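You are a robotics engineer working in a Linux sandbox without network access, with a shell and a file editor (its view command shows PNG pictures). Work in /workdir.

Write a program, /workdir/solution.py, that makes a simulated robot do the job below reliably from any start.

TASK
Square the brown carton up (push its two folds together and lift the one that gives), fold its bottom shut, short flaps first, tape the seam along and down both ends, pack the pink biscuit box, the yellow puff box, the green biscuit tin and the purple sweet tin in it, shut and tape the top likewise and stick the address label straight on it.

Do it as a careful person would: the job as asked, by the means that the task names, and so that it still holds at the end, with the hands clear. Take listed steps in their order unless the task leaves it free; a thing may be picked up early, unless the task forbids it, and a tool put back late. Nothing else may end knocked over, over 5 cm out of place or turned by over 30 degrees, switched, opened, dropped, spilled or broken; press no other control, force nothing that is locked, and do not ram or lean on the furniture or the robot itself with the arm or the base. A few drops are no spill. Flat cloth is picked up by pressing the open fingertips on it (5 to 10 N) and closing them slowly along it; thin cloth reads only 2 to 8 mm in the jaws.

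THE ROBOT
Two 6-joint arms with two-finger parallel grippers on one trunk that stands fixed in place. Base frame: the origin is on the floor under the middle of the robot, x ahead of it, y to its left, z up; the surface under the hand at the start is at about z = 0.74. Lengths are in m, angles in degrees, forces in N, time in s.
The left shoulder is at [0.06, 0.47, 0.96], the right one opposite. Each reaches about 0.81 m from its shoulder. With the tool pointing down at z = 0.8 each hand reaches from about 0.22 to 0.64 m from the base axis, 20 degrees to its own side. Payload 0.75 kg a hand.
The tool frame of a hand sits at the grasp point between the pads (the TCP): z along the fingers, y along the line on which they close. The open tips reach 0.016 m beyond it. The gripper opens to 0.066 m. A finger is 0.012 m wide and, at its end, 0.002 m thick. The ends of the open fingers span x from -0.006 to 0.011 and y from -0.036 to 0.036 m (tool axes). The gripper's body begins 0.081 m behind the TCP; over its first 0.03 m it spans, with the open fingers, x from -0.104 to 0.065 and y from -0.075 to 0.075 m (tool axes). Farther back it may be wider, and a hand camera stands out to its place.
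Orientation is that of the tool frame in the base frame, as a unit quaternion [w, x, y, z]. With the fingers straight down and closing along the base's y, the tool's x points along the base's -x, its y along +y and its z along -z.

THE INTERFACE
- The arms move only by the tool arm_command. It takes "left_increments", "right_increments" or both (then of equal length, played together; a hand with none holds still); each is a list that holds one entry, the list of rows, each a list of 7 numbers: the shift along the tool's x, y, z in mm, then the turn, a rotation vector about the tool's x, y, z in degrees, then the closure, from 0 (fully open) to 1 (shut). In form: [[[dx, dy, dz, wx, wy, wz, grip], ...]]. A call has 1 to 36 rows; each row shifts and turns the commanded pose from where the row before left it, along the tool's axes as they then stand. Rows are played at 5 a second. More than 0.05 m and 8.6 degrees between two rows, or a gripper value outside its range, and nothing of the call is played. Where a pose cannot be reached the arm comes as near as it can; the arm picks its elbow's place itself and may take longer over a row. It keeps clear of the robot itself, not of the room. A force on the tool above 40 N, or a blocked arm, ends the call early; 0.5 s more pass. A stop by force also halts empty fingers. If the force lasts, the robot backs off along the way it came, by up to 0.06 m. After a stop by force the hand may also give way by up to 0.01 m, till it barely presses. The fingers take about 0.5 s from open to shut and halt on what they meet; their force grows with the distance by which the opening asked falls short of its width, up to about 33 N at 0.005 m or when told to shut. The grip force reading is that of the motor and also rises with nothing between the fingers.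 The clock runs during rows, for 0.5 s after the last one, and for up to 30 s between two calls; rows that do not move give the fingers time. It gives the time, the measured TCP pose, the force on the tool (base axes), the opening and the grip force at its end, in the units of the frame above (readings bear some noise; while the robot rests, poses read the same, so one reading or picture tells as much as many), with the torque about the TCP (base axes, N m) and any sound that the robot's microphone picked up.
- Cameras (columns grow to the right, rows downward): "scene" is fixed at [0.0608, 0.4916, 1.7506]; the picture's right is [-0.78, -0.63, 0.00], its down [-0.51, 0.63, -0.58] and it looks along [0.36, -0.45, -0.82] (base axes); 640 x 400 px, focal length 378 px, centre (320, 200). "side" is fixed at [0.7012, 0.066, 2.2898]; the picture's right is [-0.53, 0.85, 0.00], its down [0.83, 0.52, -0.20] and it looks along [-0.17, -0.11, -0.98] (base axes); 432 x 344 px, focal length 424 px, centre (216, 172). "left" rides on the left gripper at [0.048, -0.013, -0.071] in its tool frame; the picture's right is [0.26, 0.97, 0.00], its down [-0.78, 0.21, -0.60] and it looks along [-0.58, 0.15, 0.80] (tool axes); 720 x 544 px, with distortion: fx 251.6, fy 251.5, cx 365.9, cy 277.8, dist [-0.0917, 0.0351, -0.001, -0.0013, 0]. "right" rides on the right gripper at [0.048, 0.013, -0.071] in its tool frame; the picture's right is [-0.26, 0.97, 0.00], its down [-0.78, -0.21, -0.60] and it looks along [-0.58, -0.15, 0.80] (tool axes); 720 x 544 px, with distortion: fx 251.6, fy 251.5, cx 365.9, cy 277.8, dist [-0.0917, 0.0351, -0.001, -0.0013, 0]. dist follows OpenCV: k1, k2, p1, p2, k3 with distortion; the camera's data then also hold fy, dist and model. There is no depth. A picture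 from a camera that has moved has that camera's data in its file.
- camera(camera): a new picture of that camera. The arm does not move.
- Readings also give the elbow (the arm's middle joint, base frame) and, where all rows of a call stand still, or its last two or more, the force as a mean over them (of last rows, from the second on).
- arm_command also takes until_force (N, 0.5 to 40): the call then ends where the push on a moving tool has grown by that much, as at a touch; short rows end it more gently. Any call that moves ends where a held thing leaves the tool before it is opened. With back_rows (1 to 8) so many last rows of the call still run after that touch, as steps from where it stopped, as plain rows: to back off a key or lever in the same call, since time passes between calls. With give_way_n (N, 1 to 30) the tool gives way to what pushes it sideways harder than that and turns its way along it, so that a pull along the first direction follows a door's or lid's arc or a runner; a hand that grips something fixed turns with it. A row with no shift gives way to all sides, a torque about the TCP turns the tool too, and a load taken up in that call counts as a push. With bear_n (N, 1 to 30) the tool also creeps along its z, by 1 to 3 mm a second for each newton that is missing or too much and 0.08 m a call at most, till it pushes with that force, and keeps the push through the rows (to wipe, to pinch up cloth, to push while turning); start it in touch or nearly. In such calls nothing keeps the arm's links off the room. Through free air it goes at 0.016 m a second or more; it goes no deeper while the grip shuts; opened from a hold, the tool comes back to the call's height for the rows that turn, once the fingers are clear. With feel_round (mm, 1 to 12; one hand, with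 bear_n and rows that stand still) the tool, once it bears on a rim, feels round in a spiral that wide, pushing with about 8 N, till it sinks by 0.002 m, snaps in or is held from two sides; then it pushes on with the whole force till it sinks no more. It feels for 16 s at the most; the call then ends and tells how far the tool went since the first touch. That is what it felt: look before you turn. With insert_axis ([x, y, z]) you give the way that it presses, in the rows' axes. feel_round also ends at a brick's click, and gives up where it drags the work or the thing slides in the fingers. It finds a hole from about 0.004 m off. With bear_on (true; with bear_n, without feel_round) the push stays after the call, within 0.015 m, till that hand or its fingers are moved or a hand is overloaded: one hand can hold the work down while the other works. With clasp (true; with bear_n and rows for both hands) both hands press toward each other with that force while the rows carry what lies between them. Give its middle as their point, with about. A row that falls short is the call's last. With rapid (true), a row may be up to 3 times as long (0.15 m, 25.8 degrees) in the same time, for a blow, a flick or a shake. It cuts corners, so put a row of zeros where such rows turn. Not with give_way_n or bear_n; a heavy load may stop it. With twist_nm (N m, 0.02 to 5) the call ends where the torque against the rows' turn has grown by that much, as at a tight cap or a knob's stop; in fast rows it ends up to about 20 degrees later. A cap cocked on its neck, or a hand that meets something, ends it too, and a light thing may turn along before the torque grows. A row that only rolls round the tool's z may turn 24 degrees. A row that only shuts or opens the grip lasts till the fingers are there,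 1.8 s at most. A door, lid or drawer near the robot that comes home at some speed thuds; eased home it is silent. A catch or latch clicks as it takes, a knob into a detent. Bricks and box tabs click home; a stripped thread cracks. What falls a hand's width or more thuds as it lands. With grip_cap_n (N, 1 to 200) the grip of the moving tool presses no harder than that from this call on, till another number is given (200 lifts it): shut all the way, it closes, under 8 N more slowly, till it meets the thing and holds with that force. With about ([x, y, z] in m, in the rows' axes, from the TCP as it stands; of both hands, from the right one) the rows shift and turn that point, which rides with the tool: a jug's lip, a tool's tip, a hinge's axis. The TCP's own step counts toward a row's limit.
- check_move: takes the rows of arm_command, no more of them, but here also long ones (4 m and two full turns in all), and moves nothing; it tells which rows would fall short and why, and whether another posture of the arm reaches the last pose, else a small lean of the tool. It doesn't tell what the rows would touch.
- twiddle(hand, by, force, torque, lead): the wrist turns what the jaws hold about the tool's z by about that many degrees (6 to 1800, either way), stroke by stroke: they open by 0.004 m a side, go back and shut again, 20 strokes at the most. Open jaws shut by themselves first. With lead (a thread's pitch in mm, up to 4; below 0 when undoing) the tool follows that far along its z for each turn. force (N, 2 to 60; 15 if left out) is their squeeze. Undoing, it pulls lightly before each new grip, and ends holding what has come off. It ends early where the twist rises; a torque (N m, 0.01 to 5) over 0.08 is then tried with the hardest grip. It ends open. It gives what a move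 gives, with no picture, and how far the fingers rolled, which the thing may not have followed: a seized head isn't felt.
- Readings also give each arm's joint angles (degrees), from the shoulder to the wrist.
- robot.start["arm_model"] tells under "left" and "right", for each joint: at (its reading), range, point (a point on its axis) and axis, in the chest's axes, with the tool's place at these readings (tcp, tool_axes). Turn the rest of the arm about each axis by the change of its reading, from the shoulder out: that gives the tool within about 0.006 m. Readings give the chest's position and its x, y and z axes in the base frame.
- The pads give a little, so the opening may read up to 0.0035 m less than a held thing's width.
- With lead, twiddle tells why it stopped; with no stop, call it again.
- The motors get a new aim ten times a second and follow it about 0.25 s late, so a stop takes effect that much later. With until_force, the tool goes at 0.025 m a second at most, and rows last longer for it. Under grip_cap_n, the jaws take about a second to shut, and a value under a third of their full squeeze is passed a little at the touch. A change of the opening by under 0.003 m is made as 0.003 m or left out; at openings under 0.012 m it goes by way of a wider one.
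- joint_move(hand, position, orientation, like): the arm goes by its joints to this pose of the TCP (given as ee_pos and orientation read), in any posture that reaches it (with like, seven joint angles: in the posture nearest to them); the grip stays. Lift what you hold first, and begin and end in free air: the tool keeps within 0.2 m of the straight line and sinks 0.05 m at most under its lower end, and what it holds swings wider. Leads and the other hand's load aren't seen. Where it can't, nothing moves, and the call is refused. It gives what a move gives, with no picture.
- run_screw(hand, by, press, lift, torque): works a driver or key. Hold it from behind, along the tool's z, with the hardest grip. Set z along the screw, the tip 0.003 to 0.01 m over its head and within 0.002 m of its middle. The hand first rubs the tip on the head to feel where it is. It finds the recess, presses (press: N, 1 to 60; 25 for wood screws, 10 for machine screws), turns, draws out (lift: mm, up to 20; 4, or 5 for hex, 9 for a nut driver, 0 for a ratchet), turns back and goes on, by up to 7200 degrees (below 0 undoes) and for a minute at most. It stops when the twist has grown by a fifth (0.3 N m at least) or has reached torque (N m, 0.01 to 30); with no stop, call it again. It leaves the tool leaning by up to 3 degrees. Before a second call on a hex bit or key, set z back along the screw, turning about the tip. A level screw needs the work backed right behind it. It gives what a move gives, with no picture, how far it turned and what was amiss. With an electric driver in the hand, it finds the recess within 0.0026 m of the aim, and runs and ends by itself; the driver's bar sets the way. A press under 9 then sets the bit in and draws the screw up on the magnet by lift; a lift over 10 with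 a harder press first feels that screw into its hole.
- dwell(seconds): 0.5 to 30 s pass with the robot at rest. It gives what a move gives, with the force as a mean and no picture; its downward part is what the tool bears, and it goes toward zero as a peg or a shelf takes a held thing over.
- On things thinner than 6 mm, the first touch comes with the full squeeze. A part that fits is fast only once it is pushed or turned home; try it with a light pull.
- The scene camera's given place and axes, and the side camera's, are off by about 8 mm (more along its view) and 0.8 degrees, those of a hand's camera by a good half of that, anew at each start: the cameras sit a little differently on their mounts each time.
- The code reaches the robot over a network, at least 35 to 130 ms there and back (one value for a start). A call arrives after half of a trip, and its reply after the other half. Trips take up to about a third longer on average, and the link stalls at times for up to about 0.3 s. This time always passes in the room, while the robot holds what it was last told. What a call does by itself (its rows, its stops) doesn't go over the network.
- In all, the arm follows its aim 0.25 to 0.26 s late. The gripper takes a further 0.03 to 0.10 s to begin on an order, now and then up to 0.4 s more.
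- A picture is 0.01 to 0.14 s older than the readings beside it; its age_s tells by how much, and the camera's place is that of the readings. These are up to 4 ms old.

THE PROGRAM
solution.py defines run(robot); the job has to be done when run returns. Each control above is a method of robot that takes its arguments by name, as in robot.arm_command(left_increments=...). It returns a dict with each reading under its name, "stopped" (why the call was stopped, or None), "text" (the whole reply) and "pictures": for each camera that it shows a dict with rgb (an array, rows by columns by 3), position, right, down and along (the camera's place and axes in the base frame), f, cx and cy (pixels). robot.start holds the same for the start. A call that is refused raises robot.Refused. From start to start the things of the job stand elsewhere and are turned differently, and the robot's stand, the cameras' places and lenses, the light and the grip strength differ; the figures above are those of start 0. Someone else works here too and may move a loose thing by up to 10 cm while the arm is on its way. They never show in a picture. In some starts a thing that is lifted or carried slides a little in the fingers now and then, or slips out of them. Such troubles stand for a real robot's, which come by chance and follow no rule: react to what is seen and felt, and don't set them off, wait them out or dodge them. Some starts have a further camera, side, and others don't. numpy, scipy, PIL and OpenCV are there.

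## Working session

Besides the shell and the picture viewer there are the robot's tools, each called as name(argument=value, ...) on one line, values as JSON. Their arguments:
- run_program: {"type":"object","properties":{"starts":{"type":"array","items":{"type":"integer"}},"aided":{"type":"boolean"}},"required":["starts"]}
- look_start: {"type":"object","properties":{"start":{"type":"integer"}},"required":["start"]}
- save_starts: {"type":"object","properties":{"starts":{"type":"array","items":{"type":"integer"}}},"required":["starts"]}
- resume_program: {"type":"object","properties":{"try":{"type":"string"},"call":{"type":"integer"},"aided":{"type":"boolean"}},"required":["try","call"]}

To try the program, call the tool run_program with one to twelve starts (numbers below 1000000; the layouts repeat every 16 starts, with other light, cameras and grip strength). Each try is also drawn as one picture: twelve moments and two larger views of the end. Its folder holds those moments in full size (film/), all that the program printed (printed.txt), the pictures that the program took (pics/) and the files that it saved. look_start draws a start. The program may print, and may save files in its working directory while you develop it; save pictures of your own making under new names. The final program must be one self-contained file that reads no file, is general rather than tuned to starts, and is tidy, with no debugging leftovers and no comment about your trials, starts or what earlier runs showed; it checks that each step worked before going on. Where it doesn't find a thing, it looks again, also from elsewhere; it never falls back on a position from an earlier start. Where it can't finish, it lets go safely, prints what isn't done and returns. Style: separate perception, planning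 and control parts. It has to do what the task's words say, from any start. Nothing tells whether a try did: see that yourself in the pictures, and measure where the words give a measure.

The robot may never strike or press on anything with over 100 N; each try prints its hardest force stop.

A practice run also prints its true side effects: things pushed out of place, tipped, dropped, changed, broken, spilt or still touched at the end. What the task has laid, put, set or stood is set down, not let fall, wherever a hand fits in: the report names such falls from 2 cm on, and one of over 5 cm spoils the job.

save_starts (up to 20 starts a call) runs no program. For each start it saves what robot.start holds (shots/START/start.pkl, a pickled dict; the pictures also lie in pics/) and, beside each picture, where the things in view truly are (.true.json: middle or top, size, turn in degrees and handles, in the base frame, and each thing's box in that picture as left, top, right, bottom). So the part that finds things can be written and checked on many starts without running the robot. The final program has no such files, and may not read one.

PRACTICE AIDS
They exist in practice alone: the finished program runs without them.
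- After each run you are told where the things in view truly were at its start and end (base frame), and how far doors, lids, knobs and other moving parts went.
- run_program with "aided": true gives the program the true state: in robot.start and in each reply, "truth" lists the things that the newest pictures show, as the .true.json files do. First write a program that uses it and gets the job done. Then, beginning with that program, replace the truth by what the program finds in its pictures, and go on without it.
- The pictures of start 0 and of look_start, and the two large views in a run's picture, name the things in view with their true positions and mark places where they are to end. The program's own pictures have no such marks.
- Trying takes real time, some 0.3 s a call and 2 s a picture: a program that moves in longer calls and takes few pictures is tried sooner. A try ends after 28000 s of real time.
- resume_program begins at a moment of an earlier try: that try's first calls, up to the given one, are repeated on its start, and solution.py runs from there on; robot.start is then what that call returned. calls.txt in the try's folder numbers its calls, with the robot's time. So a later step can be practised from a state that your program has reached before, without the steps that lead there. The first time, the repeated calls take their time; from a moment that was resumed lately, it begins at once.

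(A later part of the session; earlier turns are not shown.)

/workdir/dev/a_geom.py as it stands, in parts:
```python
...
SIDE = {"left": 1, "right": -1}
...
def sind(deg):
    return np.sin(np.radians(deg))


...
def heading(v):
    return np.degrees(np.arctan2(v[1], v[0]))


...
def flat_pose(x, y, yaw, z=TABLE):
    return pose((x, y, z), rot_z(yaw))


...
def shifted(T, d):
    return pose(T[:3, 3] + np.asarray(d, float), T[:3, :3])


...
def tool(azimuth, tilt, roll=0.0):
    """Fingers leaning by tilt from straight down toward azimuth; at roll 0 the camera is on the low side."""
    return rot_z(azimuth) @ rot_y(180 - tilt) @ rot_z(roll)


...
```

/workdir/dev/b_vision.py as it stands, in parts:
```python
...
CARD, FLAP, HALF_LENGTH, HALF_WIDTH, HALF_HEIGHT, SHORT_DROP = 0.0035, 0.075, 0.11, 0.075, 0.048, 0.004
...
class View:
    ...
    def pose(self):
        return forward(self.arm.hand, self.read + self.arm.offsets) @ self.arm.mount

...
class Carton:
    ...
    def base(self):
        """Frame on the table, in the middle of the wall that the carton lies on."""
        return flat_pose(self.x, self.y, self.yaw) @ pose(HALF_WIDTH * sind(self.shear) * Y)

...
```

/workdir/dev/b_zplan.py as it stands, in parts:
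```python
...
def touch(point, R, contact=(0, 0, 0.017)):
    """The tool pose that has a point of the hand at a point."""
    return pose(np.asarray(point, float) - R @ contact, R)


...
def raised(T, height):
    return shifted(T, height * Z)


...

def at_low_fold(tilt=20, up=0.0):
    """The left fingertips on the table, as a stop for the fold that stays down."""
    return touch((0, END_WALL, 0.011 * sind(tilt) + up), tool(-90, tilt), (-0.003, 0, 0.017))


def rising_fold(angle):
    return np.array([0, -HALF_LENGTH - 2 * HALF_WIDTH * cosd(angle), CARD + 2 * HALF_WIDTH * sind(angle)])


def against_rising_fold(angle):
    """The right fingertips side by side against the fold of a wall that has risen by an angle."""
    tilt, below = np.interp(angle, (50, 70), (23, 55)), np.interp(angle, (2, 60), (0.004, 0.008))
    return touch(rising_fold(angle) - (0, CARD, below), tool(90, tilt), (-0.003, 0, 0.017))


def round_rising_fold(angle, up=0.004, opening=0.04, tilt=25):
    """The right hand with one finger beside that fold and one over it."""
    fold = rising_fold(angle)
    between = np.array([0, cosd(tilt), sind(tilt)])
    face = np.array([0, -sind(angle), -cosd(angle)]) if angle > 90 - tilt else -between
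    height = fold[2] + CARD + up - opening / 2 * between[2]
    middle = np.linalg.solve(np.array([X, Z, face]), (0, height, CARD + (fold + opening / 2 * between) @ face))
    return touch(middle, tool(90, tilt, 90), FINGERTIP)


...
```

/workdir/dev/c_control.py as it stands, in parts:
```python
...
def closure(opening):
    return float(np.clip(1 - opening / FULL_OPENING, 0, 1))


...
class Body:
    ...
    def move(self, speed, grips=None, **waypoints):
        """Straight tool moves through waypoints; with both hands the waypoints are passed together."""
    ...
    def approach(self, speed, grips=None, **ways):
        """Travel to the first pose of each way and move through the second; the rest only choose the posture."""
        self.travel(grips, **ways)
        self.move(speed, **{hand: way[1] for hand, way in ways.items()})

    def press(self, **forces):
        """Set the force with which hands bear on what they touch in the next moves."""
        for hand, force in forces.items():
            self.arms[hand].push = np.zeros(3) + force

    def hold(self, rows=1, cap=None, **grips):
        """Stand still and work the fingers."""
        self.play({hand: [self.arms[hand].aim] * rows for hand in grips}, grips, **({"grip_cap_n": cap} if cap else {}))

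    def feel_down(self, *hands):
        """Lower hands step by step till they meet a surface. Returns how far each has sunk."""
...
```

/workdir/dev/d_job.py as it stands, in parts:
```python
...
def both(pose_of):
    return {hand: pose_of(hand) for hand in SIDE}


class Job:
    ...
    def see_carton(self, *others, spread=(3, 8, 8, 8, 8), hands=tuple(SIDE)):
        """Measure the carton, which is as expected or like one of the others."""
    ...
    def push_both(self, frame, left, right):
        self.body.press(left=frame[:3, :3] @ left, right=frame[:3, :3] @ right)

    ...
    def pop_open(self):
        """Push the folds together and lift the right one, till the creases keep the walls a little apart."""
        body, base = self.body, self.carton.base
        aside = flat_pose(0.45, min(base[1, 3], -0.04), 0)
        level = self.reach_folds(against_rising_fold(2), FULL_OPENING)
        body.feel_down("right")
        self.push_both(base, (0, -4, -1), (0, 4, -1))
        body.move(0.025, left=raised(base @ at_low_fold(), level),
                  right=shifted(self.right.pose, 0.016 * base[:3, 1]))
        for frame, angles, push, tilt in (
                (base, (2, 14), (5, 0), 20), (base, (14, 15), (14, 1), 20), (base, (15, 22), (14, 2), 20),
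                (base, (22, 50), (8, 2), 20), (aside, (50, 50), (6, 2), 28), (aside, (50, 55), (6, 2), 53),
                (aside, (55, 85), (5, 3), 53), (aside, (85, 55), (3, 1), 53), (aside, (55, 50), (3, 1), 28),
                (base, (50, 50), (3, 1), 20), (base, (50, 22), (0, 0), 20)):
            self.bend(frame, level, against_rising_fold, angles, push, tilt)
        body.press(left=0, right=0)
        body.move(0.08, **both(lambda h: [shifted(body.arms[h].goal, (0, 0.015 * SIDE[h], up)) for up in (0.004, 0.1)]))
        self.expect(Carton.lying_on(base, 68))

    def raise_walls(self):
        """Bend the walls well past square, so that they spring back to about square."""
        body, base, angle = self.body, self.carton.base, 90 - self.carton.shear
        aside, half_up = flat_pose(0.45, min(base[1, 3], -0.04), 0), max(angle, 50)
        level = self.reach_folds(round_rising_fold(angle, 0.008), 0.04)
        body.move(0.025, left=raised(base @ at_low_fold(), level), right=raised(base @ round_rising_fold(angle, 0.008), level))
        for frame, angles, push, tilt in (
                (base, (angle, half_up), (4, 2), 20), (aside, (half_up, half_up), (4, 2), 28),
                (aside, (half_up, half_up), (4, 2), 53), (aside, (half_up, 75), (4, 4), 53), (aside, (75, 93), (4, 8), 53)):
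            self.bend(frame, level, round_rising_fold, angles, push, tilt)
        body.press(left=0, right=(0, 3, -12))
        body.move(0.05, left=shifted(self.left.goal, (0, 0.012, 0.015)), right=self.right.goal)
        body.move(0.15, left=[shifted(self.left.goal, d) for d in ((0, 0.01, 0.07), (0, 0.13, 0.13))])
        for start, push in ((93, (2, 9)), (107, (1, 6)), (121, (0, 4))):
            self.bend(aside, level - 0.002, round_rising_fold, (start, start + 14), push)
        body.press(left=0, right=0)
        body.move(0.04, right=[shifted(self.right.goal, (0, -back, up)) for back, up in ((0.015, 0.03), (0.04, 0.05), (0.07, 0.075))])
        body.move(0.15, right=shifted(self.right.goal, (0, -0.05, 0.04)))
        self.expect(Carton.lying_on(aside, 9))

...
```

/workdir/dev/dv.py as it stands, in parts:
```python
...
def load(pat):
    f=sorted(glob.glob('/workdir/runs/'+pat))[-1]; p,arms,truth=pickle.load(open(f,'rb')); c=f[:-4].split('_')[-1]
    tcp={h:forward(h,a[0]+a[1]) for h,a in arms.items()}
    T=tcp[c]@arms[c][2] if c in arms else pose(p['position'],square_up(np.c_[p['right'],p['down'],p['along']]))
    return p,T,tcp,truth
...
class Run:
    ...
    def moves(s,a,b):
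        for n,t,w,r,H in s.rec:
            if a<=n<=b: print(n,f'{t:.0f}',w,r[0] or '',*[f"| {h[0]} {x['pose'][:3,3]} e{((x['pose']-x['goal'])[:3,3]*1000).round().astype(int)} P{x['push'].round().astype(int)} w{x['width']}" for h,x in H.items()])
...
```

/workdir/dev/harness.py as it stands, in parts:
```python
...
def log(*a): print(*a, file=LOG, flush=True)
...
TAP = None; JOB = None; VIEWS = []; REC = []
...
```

```bash
cd /workdir/dev; cat > lg <<'EOF'
#!/bin/bash
# compact log of newest run (or given pattern)
cd /workdir/runs; d=$(ls -d ${1:-[0-9]}*/|sort|tail -1); echo $d
sed -E 's/ (bbf|btf|fbf|ftf|lbf|ltf|rbf|rtf)[=~]-?[01]\b//g; s/ (bw|rw)[=~][0-9]+//g; s/; the commanded pose is now.*//; s/array//g; s/ +/ /g' $d/log.txt | cut -c1-${W:-230}
EOF
chmod +x lg; ./lg
```

```text
081_start2/
== 2 square the carton up
 > square_up call 110 t=155
 carton [113, 114] ('lying', [0.446, -0.033], [0, 87, 0, 0, 0, 0]) (316, 2, 100) 0.5s | mid [ 0.45 -0.03 0.746] yaw 0.0 tilt 0 lw=2 
 > pop_open call 114 t=158
 snap 126 bend mid [ 0.45 -0.03 0.756] yaw 0.0 tilt 0 lw=2 [0.45, -0.14, 0.744]
 snap 128 bend mid [ 0.45 -0.03 0.757] yaw 0.0 tilt 0 lw=2 [0.45, -0.14, 0.744]
 snap 130 bend mid [ 0.45 -0.029 0.762] yaw 0.0 tilt 0 lw=2 [0.45, -0.14, 0.744]
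 snap 132 bend mid [ 0.456 -0.022 0.782] yaw 0.0 tilt 0 lw=2 [0.45, -0.14, 0.744]
 snap 134 bend mid [ 0.458 -0.053 0.784] yaw 0.0 tilt 0 lw=2 [0.45, -0.14, 0.744]
 snap 136 bend mid [ 0.458 -0.055 0.788] yaw 0.0 tilt 0 lw=2 [0.45, -0.14, 0.744]
 snap 138 bend mid [ 0.442 -0.036 0.832] yaw 0.0 tilt 0 lw=28 [0.433, -0.175, 0.907]
 snap 140 bend mid [ 0.445 -0.048 0.814] yaw 0.0 tilt 0 lw=28 [0.439, -0.194, 0.865]
 snap 142 bend mid [ 0.446 -0.049 0.813] yaw 0.0 tilt 0 lw=29 [0.439, -0.194, 0.865]
 snap 144 bend mid [ 0.442 -0.007 0.814] yaw 0.0 tilt 0 lw=35 [0.439, -0.194, 0.865]
 snap 146 bend mid [ 0.442 -0.027 0.766] yaw 0.0 tilt 0 lw=18 [0.439, -0.194, 0.865]
 carton [150, 151] ('lying', [0.434, -0.031], [-2, 71, 0, 0, 0, 0]) (214, 2, 100) 0.5s | mid [ 0.437 -0.028 0.766] yaw -1.0 tilt 0 lw=18 
 > raise_walls call 151 t=198
 snap 161 bend mid [ 0.44 -0.011 0.796] yaw 0.0 tilt 0 lw=45 [0.439, -0.122, 0.795]
 snap 163 bend mid [ 0.458 -0.08 0.796] yaw 0.0 tilt 0 lw=44 [0.457, -0.192, 0.795]
 snap 165 bend mid [ 0.456 -0.084 0.8 ] yaw 1.0 tilt 2 lw=47 [0.458, -0.196, 0.796]
 snap 167 bend mid [ 0.456 -0.057 0.818] yaw 1.0 tilt 2 lw=72 [0.458, -0.169, 0.813]
 snap 169 bend mid [ 0.456 -0.031 0.823] yaw 1.0 tilt 2 lw=93 [0.458, -0.142, 0.819]
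 snap 173 bend mid [ 0.456 -0.012 0.816] yaw 1.0 tilt 0 lw=105 [0.457, -0.123, 0.817]
 snap 175 bend mid [ 0.451 -0.02 0.8 ] yaw 1.0 tilt 0 lw=132 [0.452, -0.131, 0.801]
 snap 177 bend mid [ 0.464 -0.003 0.796] yaw 0.0 tilt 0 lw=135 [0.464, -0.115, 0.798]
 carton [182, 183] ('lying', [0.454, -0.061], [-1, 8, 0, 0, 0, 0]) (216, 16, 100) 0.6s | mid [ 0.457 -0.057 0.818] yaw 0.0 tilt 0 lw=81 
== 3 stand it bottom up
 > stand_up call 183 t=235
 carton [193, 194] ('bottom up', [0.371, -0.019], [0, 3, 0, 1, -1, 4]) (202, 45, 100) 0.1s | mid [ 0.371 -0.014 0.864] yaw 1.0 tilt 90 lw=87 
end 194 255.9 mid [ 0.371 -0.014 0.864] yaw 1.0 tilt 90 lw=87 
```

```bash
cd /workdir/dev; cat > t.py <<'EOF'
exec(open('/workdir/dev/dv.py').read())
R=Run(); R.moves(int(sys.argv[1]),int(sys.argv[2]))
EOF
cp t.py mv.py; python3 mv.py 120 146; cd ../runs/081*; python3 /workdir/dev/mont.py $(ls pics/*scene.png | sed -n '2,9p') -g 0.7 -c 4 -s 1.5 --crop 170,90,410,300
```

```text
120 166 ('reach_folds', 1370)  | l [0.448 0.18  0.757] e[0 0 1] P[0 0 0] w0.066
121 167 ('pop_open', 1377)  | r [ 0.443 -0.246  0.762] e[-1  0 -2] P[0 0 0] w0.066
122 167 ('pop_open', 1377)  | r [ 0.443 -0.247  0.759] e[-1  0 -2] P[0 0 0] w0.066
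123 168 ('pop_open', 1377)  | r [ 0.443 -0.247  0.758] e[-1  0  0] P[0 0 0] w0.0657
124 170 ('pop_open', 1379)  | l [0.445 0.161 0.757] e[-3 -3  0] P[ 0 -4 -1] w0.066 | r [ 0.443 -0.23   0.759] e[-1  0  0] P[ 0  4 -1] w0.066
125 171 ('bend', 1362)  | l [0.445 0.161 0.757] e[-3 -3  0] P[ 0 -5 -1] w0.066 | r [ 0.441 -0.224  0.785] e[-4  3 -3] P[0 5 0] w0.066
127 172 ('bend', 1362)  | l [0.446 0.161 0.757] e[-2 -4  0] P[  0 -14  -1] w0.066 | r [ 0.441 -0.223  0.787] e[-3  3 -3] P[ 0 14 -1] w0.066
129 173 ('bend', 1362)  | l [0.446 0.161 0.757] e[-2 -4  0] P[  0 -14  -1] w0.066 | r [ 0.441 -0.221  0.802] e[-4 -1 -6] P[ 0 14 -2] w0.066
131 175 ('bend', 1362)  | l [0.449 0.166 0.757] e[1 1 0] P[ 0 -8 -1] w0.0657 | r [ 0.455 -0.204  0.858] e[ 10 -27  -6] P[ 0  8 -2] w0.066
133 178 ('bend', 1362)  | l [0.465 0.105 0.758] e[15 20  1] P[ 0 -6 -1] w0.066 | r [ 0.453 -0.266  0.864] e[ 3 -7  0] P[ 0  6 -2] w0.066
135 180 ('bend', 1362)  | l [0.46  0.104 0.757] e[10 15 -1] P[ 0 -6 -1] w0.066 | r [ 0.458 -0.271  0.869] e[  8 -20  -1] P[ 0  6 -2] w0.066
137 183 ('bend', 1362)  | l [0.438 0.081 0.757] e[-12  -8  -1] P[ 0 -5 -1] w0.066 | r [ 0.439 -0.173  0.886] e[-11   9  -5] P[ 0  5 -3] w0.066
139 186 ('bend', 1362)  | l [0.44  0.081 0.757] e[-10  -8  -1] P[ 0 -3 -1] w0.066 | r [ 0.445 -0.246  0.867] e[-5  5 -3] P[ 0  3 -1] w0.066
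141 189 ('bend', 1362)  | l [0.444 0.075 0.761] e[-6 -9  4] P[ 0 -3 -1] w0.066 | r [ 0.447 -0.257  0.862] e[-3  2 -2] P[ 0  3 -1] w0.066
143 191 ('bend', 1362)  | l [0.442 0.154 0.757] e[ -6 -10   0] P[ 0 -3 -1] w0.066 | r [ 0.441 -0.175  0.862] e[-5  3 -2] P[ 0  3 -1] w0.066
145 194 ('bend', 1362)  | l [0.447 0.163 0.757] e[-1 -1  0] P[ 0  0 -1] w0.066 | r [ 0.445 -0.221  0.807] e[ 0 -1  0] P[0 0 0] w0.066
```

View /workdir/v/a.png

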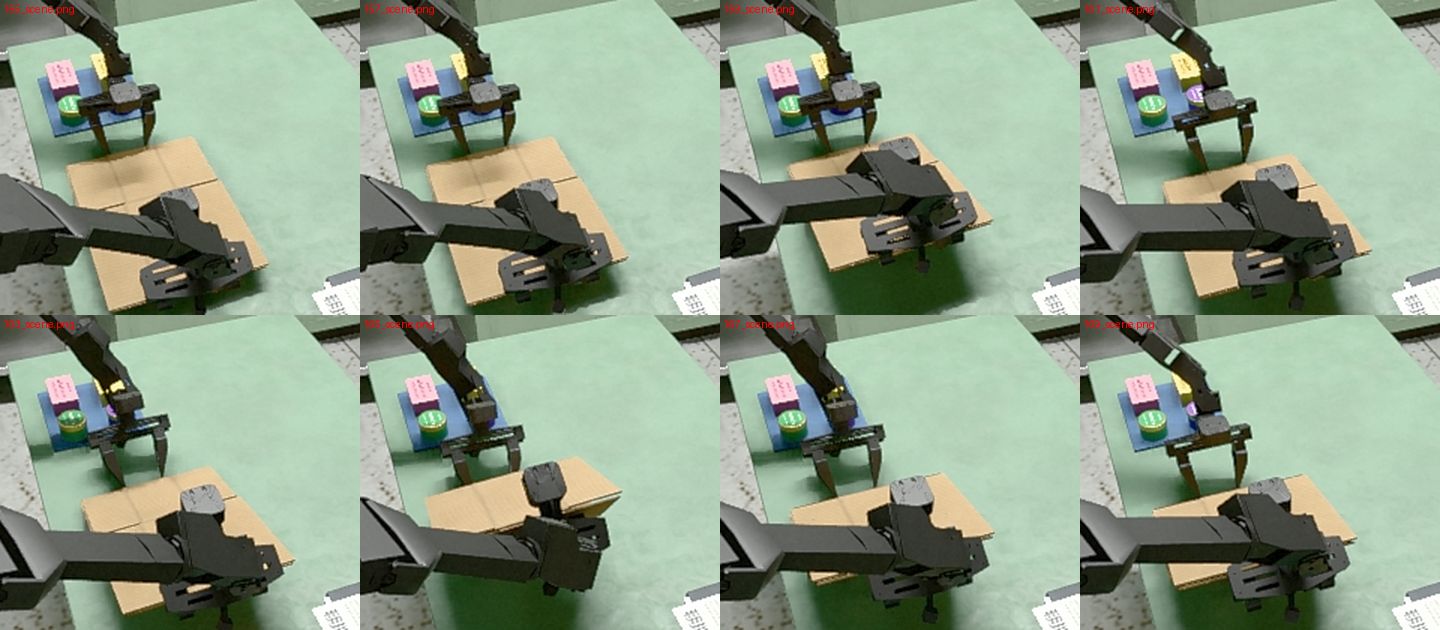

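```bash
cd /workdir/dev; python3 - <<'EOF'
s=open('b_zplan.py').read()
a=s.index("def against_rising_fold"); b=s.index("def round_rising_fold")
s=s[:a]+'''def against_rising_fold(angle):
    """The right fingers side by side against the upper layer of that fold; pushed on the lower one, it locks."""
    return touch(rising_fold(angle) + (0, -CARD * sind(angle), CARD), tool(90, -angle / 6), (-0.0055, 0, 0.006))


'''+s[b:]
s=s.replace("def at_low_fold(tilt=20,","def at_low_fold(tilt=25,")
s=s.replace('''def rising_fold(angle):
''','''def rising_fold(angle):
    """Where the right fold is once the short walls have risen by an angle."""
''')
open('b_zplan.py','w').write(s)
s=open('d_job.py').read()
s=s.replace("(base, (2, 14), (5, 0), 20), (base, (14, 15), (14, 1), 20), (base, (15, 22), (14, 2), 20),","(base, (2, 12), (5, 0), 25), (base, (12, 13), (10, 1), 25), (base, (13, 20), (13, 1), 25),")
s=s.replace("(base, (22, 50), (8, 2), 20)","(base, (20, 50), (8, 2), 25)").replace("(base, (50, 50), (3, 1), 20), (base, (50, 22), (0, 0), 20)","(base, (50, 50), (3, 1), 25), (base, (50, 22), (0, 0), 25)").replace("(angle, half_up), (4, 2), 20)","(angle, half_up), (4, 2), 25)")
open('d_job.py','w').write(s)
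EOF
python3 dry2.py 1 5 9 4| grep -E "FAIL|pop|raise|drag|Error"; ./mk 'TRIES=1; STOP=4; RESUME="/workdir/runs/078_start2/state_110.pkl"; FILM=("bend",); FILM_CAMS=("right",); LAST_CALL=147'
```

```text
(no output)
```

resume_program(try="078_start2", call=110, aided=true)

```text
start 2: the program ran to its end; ended at 191 s after 37 calls; force stops 0; side effects: post carton is still touched; post carton back is still touched; post carton left is still touched; picture: runs/082_start2/film.png
truly, at the start (base frame, m): brown carton middle [0.45, 0.045, 0.742], turned -90.0 degrees; pink biscuit box middle [0.372, 0.39, 0.766], turned -90.0 degrees; brown carton inside top [0.407, 0.045, 0.818], turned -90.0 degrees; yellow puff box middle [0.468, 0.39, 0.766], turned -90.0 degrees; green biscuit tin middle [0.372, 0.282, 0.766], turned -90.0 degrees; purple sweet tin middle [0.468, 0.282, 0.766], turned -90.0 degrees; address label middle [0.654, -0.345, 0.815], turned -90.0 degrees; order board middle [0.42, 0.345, 0.744], turned -90.0 degrees; brown carton back bottom flap middle [0.363, -0.105, 0.751], turned to 0.0 degrees (shut 90.0, open 0.0); brown carton front bottom flap middle [0.363, 0.045, 0.742], turned to 0.0 degrees (shut 90.0, open 0.0); brown carton left bottom flap middle [0.367, 0.08, 0.748], turned to 0.0 degrees (shut 90.0, open 0.0); brown carton right bottom flap middle [0.367, -0.14, 0.744], turned to -0.0 degrees (shut 90.0, open 0.0); brown carton back wall middle [0.45, -0.105, 0.751], turned to 178.0 degrees (shut 90.0, open 0.0); brown carton left wall middle [0.45, 0.08, 0.748], turned to 2.0 degrees (shut 90.0, open 0.0); brown carton right wall middle [0.45, -0.14, 0.744], turned to 2.0 degrees (shut 90.0, open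 0.0); brown carton back top flap middle [0.536, -0.105, 0.751], turned to 0.0 degrees (shut 90.0, open 0.0)
truly, at the end (base frame, m): pink biscuit box middle [0.372, 0.39, 0.766], turned -90.0 degrees; brown carton inside top [0.421, 0.037, 0.848], turned -91.0 degrees; yellow puff box middle [0.468, 0.39, 0.766], turned -90.0 degrees; green biscuit tin middle [0.372, 0.282, 0.766], turned -90.0 degrees; purple sweet tin middle [0.468, 0.282, 0.766], turned -90.0 degrees; address label middle [0.654, -0.345, 0.815], turned -90.0 degrees; brown carton left wall middle [0.464, 0.049, 0.771], turned to 2.0 degrees (shut 90.0, open 0.0); brown carton right wall middle [0.462, -0.163, 0.831], turned to 2.0 degrees (shut 90.0, open 0.0); brown carton left bottom flap middle [0.382, 0.05, 0.77], turned to 0.0 degrees (shut 90.0, open 0.0); brown carton right top flap middle [0.544, -0.163, 0.832], turned to -0.0 degrees (shut 90.0, open 0.0); brown carton back wall middle [0.462, -0.127, 0.827], turned to 178.0 degrees (shut 90.0, open 0.0); brown carton right bottom flap middle [0.379, -0.162, 0.83], turned to -0.0 degrees (shut 90.0, open 0.0); brown carton left top flap middle [0.546, 0.049, 0.772], turned to 0.0 degrees (shut 90.0, open 0.0); brown carton front bottom flap middle [0.377, 0.015, 0.774], turned to 0.3 degrees (shut 90.0, open 0.0); brown carton back top flap middle [0.548, -0.128, 0.828], turned to 0.0 degrees (shut 90.0, open 0.0); brown carton back bottom flap middle [0.376, -0.126, 0.826], turned to 0.0 degrees (shut 90.0, open 0.0)
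truly, parts that move: brown carton back bottom flap turns from 90 (shut) to 0 (open) degrees: 0 at the start, 0 to 0 on the way, 0 at the end; brown carton front bottom flap turns from 90 (shut) to 0 (open) degrees: 0 at the start, 0 to 0.3 on the way, 0.3 at the end; brown carton left bottom flap turns from 90 (shut) to 0 (open) degrees: 0 at the start, 0 to 0 on the way, 0 at the end; brown carton right bottom flap turns from 90 (shut) to 0 (open) degrees: -0 at the start, -0 to -0 on the way, -0 at the end; brown carton back wall turns from 90 (shut) to 0 (open) degrees: 178 at the start, 178 to 178 on the way, 178 at the end; brown carton left wall turns from 90 (shut) to 0 (open) degrees: 2 at the start, 2 to 2 on the way, 2 at the end; brown carton right wall turns from 90 (shut) to 0 (open) degrees: 2 at the start, 2 to 2 on the way, 2 at the end; brown carton back top flap turns from 90 (shut) to 0 (open) degrees: 0 at the start, 0 to 0 on the way, 0 at the end
```

```bash
cd /workdir/dev; ./lg; python3 mv.py 123 146
```

```text
082_start2/
== 2 square the carton up
 > square_up call 110 t=155
 carton [113, 114] ('lying', [0.446, -0.033], [0, 87, 0, 0, 0, 0]) (316, 2, 100) 0.4s | mid [ 0.45 -0.03 0.746] yaw 0.0 tilt 0 lw=2 
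 > drag_flat call 114 t=158
 carton [127, 128] ('lying', [0.452, -0.066], [-1, 86, 0, 0, 0, 0]) (301, 2, 100) 0.5s | mid [ 0.452 -0.047 0.746] yaw 0.0 tilt 0 lw=2 
 > pop_open call 128 t=173
 snap 141 bend mid [ 0.45 -0.048 0.754] yaw 0.0 tilt 0 lw=2 [0.449, -0.176, 0.762]
 snap 143 bend mid [ 0.45 -0.048 0.755] yaw 0.0 tilt 0 lw=2 [0.449, -0.176, 0.764]
 snap 145 bend mid [ 0.451 -0.047 0.762] yaw 0.0 tilt 0 lw=2 [0.45, -0.175, 0.778]
 snap 147 bend mid [ 0.456 -0.041 0.784] yaw 0.0 tilt 0 lw=2 [0.461, -0.163, 0.831]
gave up
end 147 191.1 mid [ 0.456 -0.041 0.784] yaw 0.0 tilt 0 lw=2 
123 169 ('drag_flat', 1353)  | l [0.421 0.074 0.775] e[-1 -1 -3] P[0 0 0] w0.066 | r [ 0.422 -0.206  0.775] e[-1 -1 -3] P[0 0 0] w0.066
124 170 ('drag_flat', 1354)  | l [0.421 0.076 0.86 ] e[-2  1 -6] P[0 0 0] w0.066 | r [ 0.422 -0.206  0.863] e[ 0 -1 -3] P[0 0 0] w0.066
125 172 ('see_carton', 1311)  | l [0.375 0.045 0.961] e[ 1 -1 -2] P[0 0 0] w0.066 | r [ 0.376 -0.176  0.962] e[ 2  0 -1] P[0 0 0] w0.066
126 173 ('see_carton', 1313)  | l [0.375 0.045 0.961] e[ 1 -1 -2] P[0 0 0] w0.066 | r [ 0.376 -0.176  0.962] e[ 2  0 -1] P[0 0 0] w0.066
129 176 ('reach_folds', 1367)  | l [0.454 0.149 0.868] e[-1  1  0] P[0 0 0] w0.066 | r [ 0.448 -0.273  0.868] e[-1 -1  0] P[0 0 0] w0.066
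130 178 ('reach_folds', 1367)  | l [0.455 0.149 0.767] e[0 0 1] P[0 0 0] w0.066 | r [ 0.45  -0.272  0.766] e[1 0 1] P[0 0 0] w0.066
131 178 ('reach_folds', 1370)  | l [0.455 0.149 0.764] e[0 0 1] P[0 0 0] w0.066
132 179 ('reach_folds', 1370)  | l [0.454 0.149 0.761] e[-1  1  0] P[0 0 0] w0.066
133 180 ('reach_folds', 1370)  | l [0.453 0.15  0.758] e[-1  1 -1] P[0 0 0] w0.0657
134 181 ('reach_folds', 1370)  | l [0.454 0.15  0.758] e[-1  1  2] P[0 0 0] w0.0653
135 182 ('pop_open', 1377)  | r [ 0.448 -0.273  0.761] e[-1  0 -2] P[0 0 0] w0.066
136 182 ('pop_open', 1377)  | r [ 0.449 -0.273  0.76 ] e[ 0  0 -1] P[0 0 0] w0.066
137 183 ('pop_open', 1377)  | r [ 0.448 -0.273  0.756] e[-1 -1 -2] P[0 0 0] w0.066
138 184 ('pop_open', 1377)  | r [ 0.448 -0.273  0.756] e[0 0 1] P[0 0 0] w0.0657
139 185 ('pop_open', 1379)  | l [0.446 0.124 0.758] e[-9 -9  0] P[ 0 -4 -1] w0.066 | r [ 0.45  -0.261  0.756] e[ 2 -4  0] P[ 0  4 -1] w0.0657
140 186 ('bend', 1362)  | l [0.447 0.125 0.758] e[-7 -7  0] P[ 0 -5 -1] w0.066 | r [ 0.449 -0.258  0.779] e[ 0 -4 -4] P[0 5 0] w0.066
142 187 ('bend', 1362)  | l [0.447 0.125 0.758] e[-7 -7  0] P[  0 -10  -1] w0.0657 | r [ 0.45  -0.257  0.781] e[ 1 -4 -4] P[ 0 10 -1] w0.066
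144 188 ('bend', 1362)  | l [0.447 0.125 0.758] e[-7 -8  0] P[  0 -13  -1] w0.0657 | r [ 0.451 -0.255  0.8  ] e[ 1 -7 -4] P[ 0 13 -1] w0.066
146 191 ('bend', 1362)  | l [0.449 0.127 0.758] e[-5 -5  0] P[ 0 -8 -1] w0.0657 | r [ 0.464 -0.237  0.867] e[ 15 -32   0] P[ 0  8 -2] w0.066
```

```bash
cd /workdir/runs; for r in 008 009 010 011; do echo "-- $r"; grep -v '!' ${r}_*/log.txt | sed -E 's/ (bbf|btf|fbf|ftf|lbf|ltf|rbf|rtf)[=~]-?[01]\b//g; s/ +/ /g; s/ M \[.*\] w/ w/' | cut -c1-150 | grep -v "^{" | head -22; done; python3 - <<'EOF'
import pickle
n,s,j,T=pickle.load(open('/workdir/runs/078_start2/state_110.pkl','rb'))
for k,t in T.items():
    if 'wall' in k or k=='brown carton': print({a:b for a,b in t.items() if a not in('box','at','foot_top_z')})
EOF
```

```text
-- 008
18 near l p [0.45 0.167 0.759] err [-0.1 0.5 -1.3] F [-3.8 2.9 3.1] w 0.0657
18 near r p [ 0.449 -0.233 0.759] err [-1.1 -1.2 -1.3] F [-4. -1.2 2.1] w 0.066
19 push l p [0.45 0.167 0.759] err [ 0.1 0.4 -1.2] F [-4.8 3. 2. ] w 0.0657
19 push r p [ 0.449 -0.227 0.76 ] err [-0.7 -2.1 -1. ] F [-3.9 -2.7 2.1] w 0.066
21 push carton [0.449, 0.045, 0.742] yaw -90.0 tilt 0 bw=178 lw=2 rw=2 
22 a10 l p [0.45 0.167 0.759] err [ 0.2 0.3 -1.2] F [-3.8 2.1 1.5] w 0.0657
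22 a10 r p [ 0.449 -0.223 0.781] err [-0.8 -0.9 -1.8] F [-0.3 0.1 -2.3] w 0.066
23 a10 carton [0.45, 0.046, 0.742] yaw -90.0 tilt 0 bw=178 lw=2 rw=2 
24 a25 l p [0.45 0.167 0.759] err [ 0.4 0.1 -1.2] F [-3.3 1.1 2. ] w 0.0657
24 a25 r p [ 0.449 -0.211 0.816] err [-1.4 -1.1 -3.8] F [-0.2 -1. -2.9] w 0.066
25 a25 carton [0.45, 0.046, 0.742] yaw -90.0 tilt 0 bw=178 lw=2 rw=2 
26 a50 l p [0.451 0.167 0.759] err [ 0.6 -0.3 -1.2] F [-2.7 2. -0.2] w 0.0657
26 a50 r p [ 0.45 -0.173 0.868] err [-0.3 -1.8 -3.6] F [-0.3 0.1 -2.5] w 0.066
27 a50 carton [0.45, 0.046, 0.742] yaw -90.0 tilt 0 bw=178 lw=2 rw=2 
28 a75 l p [0.451 0.166 0.759] err [ 0.7 -0.5 -1.3] F [-2.3 1.2 1.6] w 0.0657
28 a75 r p [ 0.449 -0.115 0.9 ] err [-1.1 -1.2 -1.8] F [-4.8 -3.7 -0.1] w 0.066
29 a75 carton [0.45, 0.046, 0.742] yaw -90.0 tilt 0 bw=178 lw=2 rw=2 
30 a92 l p [0.451 0.166 0.759] err [ 0.8 -0.6 -1.3] F [-2.4 1.7 1.6] w 0.0657
30 a92 r p [ 0.45 -0.07 0.905] err [-0.4 -0.1 -1.1] F [-2.1 -1.9 -0.8] w 0.066
31 a92 carton [0.45, 0.046, 0.742] yaw -90.0 tilt 0 bw=178 lw=2 rw=2 
33 up carton [0.45, 0.046, 0.742] yaw -90.0 tilt 0 bw=178 lw=2 rw=2 
== saved up call 33
-- 009
20 push l p [0.45 0.167 0.759] err [ 0.2 0.4 -1.2] F [-4. 2.4 1.8] w 0.0657
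20 push r p [ 0.45 -0.225 0.76 ] err [-0. -2.9 -1. ] F [-3.9 -2.9 1.9] w 0.066
22 push l p [0.45 0.167 0.759] err [ 0.4 0.4 -1.3] F [-3.5 2.8 2.6] w 0.0657
22 push r p [ 0.452 -0.225 0.759] err [ 1.6 -5.7 -1.6] F [-3.8 -4.1 1.9] w 0.066
24 push l p [0.451 0.168 0.759] err [ 0.8 0.8 -1.2] F [-3.5 3.3 3. ] w 0.0657
24 push r p [ 0.453 -0.224 0.758] err [ 2.5 -8.3 -2.2] F [-3.9 -4.7 2.2] w 0.066
26 push carton [0.45, 0.047, 0.742] yaw -90.0 tilt 0 bw=178 lw=2 rw=2 
27 a10 l p [0.451 0.168 0.759] err [ 1.5 1.5 -1.5] F [-4.5 3.8 3. ] w 0.0657
27 a10 r p [ 0.453 -0.223 0.776] err [ 2.7 -9.1 -4.1] F [-0.4 -3.2 -3.4] w 0.066
28 a10 carton [0.451, 0.048, 0.746] yaw -90.0 tilt 2 bw=178 lw=2 rw=2 
29 a25 l p [0.452 0.169 0.759] err [ 1.6 2.3 -1.4] F [-4.4 4.6 4.3] w 0.0657
29 a25 r p [ 0.457 -0.218 0.81 ] err [ 6.6 -15.8 -5. ] F [-0.6 -4.7 -2.7] w 0.066
30 a25 carton [0.45, 0.049, 0.756] yaw -90.0 tilt 8 bw=178 lw=2 rw=2 
31 a50 l p [0.458 0.179 0.759] err [ 7.7 12. -1.3] F [-4.4 9.6 7.5] w 0.0657
31 a50 r p [ 0.467 -0.198 0.859] err [ 17.2 -32.1 -4.6] F [ -0.2 -12.8 0.9] w 0.066
32 a50 carton [0.457, 0.062, 0.771] yaw -90.0 tilt 15 bw=178 lw=2 rw=2 
33 a75 l p [0.468 0.194 0.76 ] err [18.2 27. -0.4] F [-1.9 1.4 4.4] w 0.0653
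33 a75 r p [ 0.494 -0.175 0.89 ] err [0. 0. 0.] F [ 1.1 -0.3 0. ] w 0.066
34 a75 carton [0.472, 0.08, 0.779] yaw -87.0 tilt 20 bw=178 lw=2 rw=2 
35 a92 l p [0.483 0.222 0.76 ] err [33.4 55.2 -0.4] F [-2. 2. 4.5] w 0.0657
35 a92 r p [ 0.504 -0.143 0.904] err [0. 0. 0.] F [ 5.3 1.3 -0.2] w 0.066
36 a92 carton [0.485, 0.108, 0.783] yaw -88.0 tilt 22 bw=177 lw=3 rw=3 
-- 010
18 pre l p [0.45 0.167 0.758] err [ 0.5 1. -1.4] F [-3.8 3.1 3.2] w 0.0657
18 pre r p [ 0.449 -0.227 0.758] err [-1. -1.4 -1.3] F [-3.9 -1.2 2.2] w 0.066
19 clasp8 l p [0.457 0.165 0.757] err [ 7.2 -0.9 -2.7] F [-5.2 7.9 4.2] w 0.066
19 clasp8 r p [ 0.457 -0.227 0.757] err [ 6.8 -1.1 -2.2] F [-4. -7.1 2.9] w 0.066
21 c8 carton [0.454, 0.044, 0.742] yaw -90.0 tilt 0 bw=178 lw=2 rw=2 
22 clasp14 l p [0.458 0.165 0.757] err [ 7.7 -1.2 -3. ] F [-11.5 16.5 11.2] w 0.0653
22 clasp14 r p [ 0.463 -0.227 0.758] err [12.6 -1.1 -2. ] F [ -4.3 -12.9 5.3] w 0.066
24 c14 carton [0.455, 0.044, 0.742] yaw -90.0 tilt 0 bw=178 lw=2 rw=2 
25 clasp20 l p [0.461 0.164 0.756] err [11.2 -2. -3.2] F [-16.9 24.4 19.3] w 0.066
25 clasp20 r p [ 0.47 -0.228 0.758] err [19.6 -1.7 -1.6] F [ -4.2 -17.3 7.4] w 0.066
27 c20 carton [0.458, 0.043, 0.742] yaw -90.0 tilt 0 bw=178 lw=2 rw=2 
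28 clasp26 l p [0.463 0.164 0.757] err [12.6 -2.3 -3. ] F [-18.5 26.8 21.4] w 0.0657
28 clasp26 r p [ 0.472 -0.229 0.758] err [22.2 -2.7 -1.2] F [ -3.5 -18.6 7.3] w 0.066
30 c26 carton [0.459, 0.043, 0.742] yaw -90.0 tilt 0 bw=178 lw=2 rw=2 
31 clasp30 l p [0.478 0.162 0.756] err [28.3 -4.2 -3.4] F [-9.2 13.8 8.5] w 0.065
31 clasp30 r p [ 0.485 -0.23 0.758] err [35.3 -3.8 -1.4] F [ -6.2 -11.7 5.8] w 0.066
33 c30 carton [0.475, 0.041, 0.742] yaw -90.0 tilt 0 bw=178 lw=2 rw=2 
-- 011
18 pre l p [0.451 0.168 0.758] err [ 1.2 4.2 -1.5] F [-3.9 4.8 3.7] w 0.0657
18 pre r p [ 0.452 -0.225 0.758] err [ 1.9 -7.3 -2. ] F [-4.2 -3.8 2.1] w 0.066
19 lift l p [0.452 0.169 0.758] err [ 2. 5. -1.6] F [-3.3 5.3 2.3] w 0.0657
19 lift r p [ 0.454 -0.223 0.785] err [ 3.6 -12.9 -4.2] F [-0.5 -3.8 -4.9] w 0.066
22 lift carton [0.45, 0.047, 0.749] yaw -90.0 tilt 4 bw=178 lw=2 rw=2 
== saved lift call 22
23 clasp8 l p [0.457 0.17 0.757] err [ 6.6 5.6 -2.9] F [-5.2 9.2 3. ] w 0.0657
23 clasp8 r p [ 0.461 -0.221 0.79 ] err [ 11.3 -11. 0.9] F [-1.9 -8.2 -1.4] w 0.066
24 c8 carton [0.451, 0.049, 0.751] yaw -89.0 tilt 4 bw=178 lw=2 rw=2 
25 clasp12 l p [0.459 0.168 0.757] err [ 9.4 4.4 -3. ] F [-8.6 14.8 6.3] w 0.066
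25 clasp12 r p [ 0.467 -0.218 0.794] err [16.7 -8.3 4.5] F [ -3.7 -12.2 1.3] w 0.066
26 c12 carton [0.454, 0.048, 0.742] yaw -90.0 tilt 0 bw=166 lw=14 rw=14 
28 end carton [0.454, 0.048, 0.742] yaw -90.0 tilt 0 bw=166 lw=14 rw=14 
{'name': 'brown carton', 'centre': [0.45, 0.045, 0.742], 'size': [0.22, 0.096, 0.004], 'yaw': -90.0, 'tilt': 0}
{'name': 'brown carton back wall', 'centre': [0.45, -0.105, 0.751], 'moves': 'turns', 'axis': [-1.0, 0.0, 0.0], 'pivot': [0.45, -0.215, 0.749], 'now': 178.0, 'shut_open': [90.0, 0.0]}
{'name': 'brown carton left wall', 'centre': [0.45, 0.08, 0.748], 'moves': 'turns', 'axis': [-1.0, 0.0, 0.0], 'pivot': [0.45, 0.005, 0.749], 'now': 2.0, 'shut_open': [90.0, 0.0]}
{'name': 'brown carton right wall', 'centre': [0.45, -0.14, 0.744], 'moves': 'turns', 'axis': [-1.0, 0.0, 0.0], 'pivot': [0.45, -0.065, 0.743], 'now': 2.0, 'shut_open': [90.0, 0.0]}
```

```bash
cd /workdir/dev; cat > x1.py <<'EOF'
RESUME="/workdir/runs/078_start2/state_110.pkl"
def side(s,tilt,up=0): return touch((0,0,0.012*sind(max(tilt,0))+up),tool(-90*s,tilt),(-0.0035,0,0.017))
def thin(s,tilt,op,up=0):
    R=tool(-90*s,tilt,90); k=np.sign(R[:,1]@(0,-s,0)); return touch((0,0,(op+0.002)*sind(tilt)+up),R,(0.0025,k*(op/2+0.002),0.017))
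def EXPERIMENT(j):
    b=j.body; c=j.see_carton(spread=(0,0,0,0,0)); off=np.array([c.x,c.y])-(0.45,-0.03)
    V=[('L25 R25',side(1,25),side(-1,25),0,.066,.066),('L25 R25+4',side(1,25),side(-1,25),0.004,.066,.066),('L32 R25+4',side(1,32),side(-1,25),0.004,.066,.066),
       ('L18 R25+4',side(1,18),side(-1,25),0.004,.066,.066),('L32 R0',side(1,32),side(-1,0),0,.066,.066),('L25 R0+9',side(1,25),side(-1,0),0.009,.066,.066),('L25 Rthin',side(1,25),thin(-1,25,0.018),0,.066,.018)]
    for name,Lp,Rp,up,wl,wr in V:
        t=TAP.truth['brown carton right wall']; a=TAP.truth['brown carton right wall']['axis']; yaw=heading(-np.array(a)); base=flat_pose(*(np.array(t['centre'][:2])+off),yaw)@pose((0,0.185,0))
        Lp=shifted(Lp,(0,0.11,0)); Rp=shifted(Rp,(0,-0.26,0))
        b.approach(0.12,{'left':closure(wl),'right':closure(wr)},left=[base@shifted(Lp,(0,0.012,u)) for u in (0.09,0.006)],right=[base@shifted(Rp,(0,-0.012,u)) for u in (0.09,0.006)])
        b.feel_down(*SIDE); L0,R0=j.left.pose,j.right.pose; z0=R0[2,3]
        L0=pose((*(base@Lp)[:2,3],L0[2,3]),(base@Lp)[:3,:3]); R0=pose((*(base@Rp)[:2,3],z0+up),(base@Rp)[:3,:3])
        if up: b.move(0.02,right=shifted(R0,(0,-0.012,0))); R0=raised(R0,z0+up-j.right.pose[2,3])
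        j.push_both(base,(0,-4,-1),(0,4,-1*(up==0))); b.move(0.02,left=L0,right=R0); h=j.right.pose[2,3]-z0
        j.push_both(base,(0,-5,-1),(0,5,0)); b.move(0.03,left=L0,right=raised(R0,0.028)); out=[]
        for f in (7,10,13,16):
            j.push_both(base,(0,-f,-1),(0,f,-0.08*f)); b.hold(4,left=j.left.grip,right=j.right.grip); TAP.camera(camera='right')
            t=TAP.truth['brown carton right wall']; out.append((f,t['now'],t['centre'][2],TAP.last['right_wrist_force'][1]))
            if t['now']>6: break
        log(name,'h',round(h*1000,1),'z0',round(z0,4),out,(j.right.pose[:3,3]-t['centre']).round(3))
        j.push_both(base,(0,-2,-1),(0,2,0)); b.move(0.04,left=L0,right=R0); b.press(left=0,right=0)
        b.move(0.08,**both(lambda h:[shifted(b.arms[h].goal,(0,0.012*SIDE[h],u)) for u in (0.002,0.09)])); TAP.camera(camera='right')
EOF
./mk x1.py
```

```text
(no output)
```

resume_program(try="078_start2", call=110, aided=true)

```text
start 2: the program ran to its end; ended at 240 s after 86 calls; force stops 1, the hardest at 40 N; side effects: post gun is still touched; picture: runs/083_start2/film.png
truly, at the start (base frame, m): brown carton middle [0.45, 0.045, 0.742], turned -90.0 degrees; pink biscuit box middle [0.372, 0.39, 0.766], turned -90.0 degrees; brown carton inside top [0.407, 0.045, 0.818], turned -90.0 degrees; yellow puff box middle [0.468, 0.39, 0.766], turned -90.0 degrees; green biscuit tin middle [0.372, 0.282, 0.766], turned -90.0 degrees; purple sweet tin middle [0.468, 0.282, 0.766], turned -90.0 degrees; address label middle [0.654, -0.345, 0.815], turned -90.0 degrees; order board middle [0.42, 0.345, 0.744], turned -90.0 degrees; brown carton back bottom flap middle [0.363, -0.105, 0.751], turned to 0.0 degrees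 (shut 90.0, open 0.0); brown carton front bottom flap middle [0.363, 0.045, 0.742], turned to 0.0 degrees (shut 90.0, open 0.0); brown carton left bottom flap middle [0.367, 0.08, 0.748], turned to 0.0 degrees (shut 90.0, open 0.0); brown carton right bottom flap middle [0.367, -0.14, 0.744], turned to -0.0 degrees (shut 90.0, open 0.0); brown carton back wall middle [0.45, -0.105, 0.751], turned to 178.0 degrees (shut 90.0, open 0.0); brown carton left wall middle [0.45, 0.08, 0.748], turned to 2.0 degrees (shut 90.0, open 0.0); brown carton right wall middle [0.45, -0.14, 0.744], turned to 2.0 degrees (shut 90.0, open 0.0); brown carton back top flap middle [0.536, -0.105, 0.751], turned to 0.0 degrees (shut 90.0, open 0.0)
truly, at the end (base frame, m): pink biscuit box middle [0.372, 0.39, 0.766], turned -90.0 degrees; brown carton inside top [0.371, -0.091, 0.818], turned -85.0 degrees; yellow puff box middle [0.468, 0.39, 0.766], turned -90.0 degrees; green biscuit tin middle [0.372, 0.282, 0.766], turned -90.0 degrees; purple sweet tin middle [0.468, 0.282, 0.766], turned -90.0 degrees; address label middle [0.654, -0.345, 0.815], turned -90.0 degrees; blue tape gun middle [0.475, -0.417, 0.772], turned 2.0 degrees; brown carton right wall middle [0.429, -0.272, 0.744], turned to 2.0 degrees (shut 90.0, open 0.0); brown carton left wall middle [0.41, -0.053, 0.748], turned to 2.0 degrees (shut 90.0, open 0.0); brown carton right top flap middle [0.511, -0.265, 0.744], turned to 0.0 degrees (shut 90.0, open 0.0); brown carton left bottom flap middle [0.328, -0.06, 0.748], turned to 0.0 degrees (shut 90.0, open 0.0); brown carton back wall middle [0.426, -0.237, 0.751], turned to 178.0 degrees (shut 90.0, open 0.0); brown carton left top flap middle [0.492, -0.046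, 0.748], turned to 0.0 degrees (shut 90.0, open 0.0); brown carton right bottom flap middle [0.346, -0.279, 0.744], turned to 0.0 degrees (shut 90.0, open 0.0); brown carton back top flap middle [0.512, -0.23, 0.751], turned to 0.0 degrees (shut 90.0, open 0.0); brown carton back bottom flap middle [0.34, -0.244, 0.751], turned to 0.0 degrees (shut 90.0, open 0.0)
truly, parts that move: brown carton back bottom flap turns from 90 (shut) to 0 (open) degrees: 0 at the start, 0 to 0 on the way, 0 at the end; brown carton front bottom flap turns from 90 (shut) to 0 (open) degrees: 0 at the start, 0 to 0 on the way, 0 at the end; brown carton left bottom flap turns from 90 (shut) to 0 (open) degrees: 0 at the start, 0 to 0 on the way, 0 at the end; brown carton right bottom flap turns from 90 (shut) to 0 (open) degrees: -0 at the start, -0 to -0 on the way, 0 at the end; brown carton back wall turns from 90 (shut) to 0 (open) degrees: 178 at the start, 178 to 178 on the way, 178 at the end; brown carton left wall turns from 90 (shut) to 0 (open) degrees: 2 at the start, 2 to 2 on the way, 2 at the end; brown carton right wall turns from 90 (shut) to 0 (open) degrees: 2 at the start, 2 to 2 on the way, 2 at the end; brown carton back top flap turns from 90 (shut) to 0 (open) degrees: 0 at the start, 0 to 0 on the way, 0 at the end
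EXC
```

```bash
cd /workdir/dev; ./lg
```

```text
083_start2/
 carton [113, 114] ('lying', [0.447, -0.033], [-1, 88, 0, 0, 0, 0]) (303, 1, 100) 0.1s | mid [ 0.45 -0.03 0.746] yaw 0.0 tilt 0 lw=2 
L25 R25 h 0.2 z0 0.7582 [(7, 2.0, 0.766, -5.4), (10, 2.0, 0.766, -9.5), (13, 2.0, 0.767, -12.8), (16, 2.0, 0.767, -16.5)] [ 0.003 -0.083 0.017]
L25 R25+4 h 5.7 z0 0.7581 [(7, 2.0, 0.744, -0.1), (10, 2.0, 0.744, 1.1), (13, 2.0, 0.744, 1.0), (16, 2.0, 0.744, 0.6)] [-0.019 -0.012 0.051]
L32 R25+4 h 5.3 z0 0.7616 [(7, 2.0, 0.744, -0.9), (10, 2.0, 0.744, -0.2), (13, 2.0, 0.744, 0.3), (16, 2.0, 0.744, 0.4)] [-0.02 -0.013 0.053]
L18 R25+4 h 5.0 z0 0.7618 [(7, 2.0, 0.744, -0.5), (10, 2.0, 0.744, 0.1), (13, 2.0, 0.744, 0.6), (16, 2.0, 0.744, 0.5)] [-0.023 -0.009 0.051]
 ! 196 239.7 stopped in row 4 (right hand): the force on the tool passed its limit at 40 N (the readings are from after the stop)
Traceback (most recent call last):
 File "solution.py", line 1870, in run
 if EXPERIMENT: EXPERIMENT(JOB)
 ~~~~~~~~~~^^^^^
 File "solution.py", line 1897, in EXPERIMENT
 b.approach(0.12,{'left':closure(wl),'right':closure(wr)},left=[base@shifted(Lp,(0,0.012,u)) for u in (0.09,0.006)],right=[base@shifted(Rp,(0,-0.012,u)) for u in (0.09,0.006)])
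 ~~~~~~~~~~^^^^^^^^^^^^^^^^^^^^^^^^^^^^^^^^^^^^^^^^^^^^^^^^^^^^^^^^^^^^^^^^^^^^^^^^^^^^^^^^^^^^^^^^^^^^^^^^^^^^^^^^^^^^^^^^^^^^^^^^^^^^^^^^^^^^^^^^^^^^^^^^^^^^^^^^^^^^^^^^^^^^^
 File "solution.py", line 1177, in approach
 self.move(speed, **{hand: way[1] for hand, way in ways.items()})
 ~~~~~~~~~^^^^^^^^^^^^^^^^^^^^^^^^^^^^^^^^^^^^^^^^^^^^^^^^^^^^^^^
 File "solution.py", line 1151, in move
 self.play(paths, grips)
 ~~~~~~~~~^^^^^^^^^^^^^^
 File "solution.py", line 1085, in play
 raise Trouble(stopped)
<run_path>.Trouble: stopped in row 4 (right hand): the force on the tool passed its limit at 40 N (the readings are from after the stop)

end 196 239.7 mid [ 0.438 -0.096 0.746] yaw 0.0 tilt 0 lw=2 
```

```bash
cd /workdir/dev; python3 - <<'EOF'
s=open('x1.py').read()
a=s.index("    V=["); b=s.index("    for name")
s=s[:a]+"""    V=[('L20 Rthin30',side(1,20),thin(-1,30,0.0134),0,.035,.0134),('L20 R25+2.5',side(1,20),side(-1,25),0.0025,.035,.035),('L20 R0',side(1,20),side(-1,0),0,.035,.035),
       ('L23 Rthin25',side(1,23),thin(-1,25,0.016),0,.035,.016),('L17 Rthin30',side(1,17),thin(-1,30,0.0134),0,.035,.0134),('L20 Rthin30 low',side(1,20),thin(-1,30,0.011),0,.035,.011),
       ('L20 R25+1.5',side(1,20),side(-1,25),0.0015,.035,.035),('L26 Rthin30',side(1,26),thin(-1,30,0.0134),0,.035,.0134)]
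"""+s[b:]
s=s.replace("(0,4,-1*(up==0)))","(0,4,-1*(up==0)))").replace("(0,-4,-1)","(0,-4,-2)").replace("(0,-5,-1)","(0,-5,-2)").replace("(0,-f,-1)","(0,-f,-2)")
s=s.replace("        for f in (7,10,13,16):\n","        gap=((j.left.pose-j.left.goal)-(j.right.pose-j.right.goal))[1,3]; out.append(round(gap*1000))\n        for f in (7,10,13,16)*int(gap>-0.016):\n")
s=s.replace("raised(R0,0.028)","raised(R0,0.022)").replace("if t['now']>6","if t['now']>4")
s=s.replace("R0=raised(R0,z0+up-j.right.pose[2,3])","R0=raised(R0,z0+up-j.right.pose[2,3]-0.001)")
open('x1.py','w').write(s)
EOF
./mk x1.py
```

```text
(no output)
```

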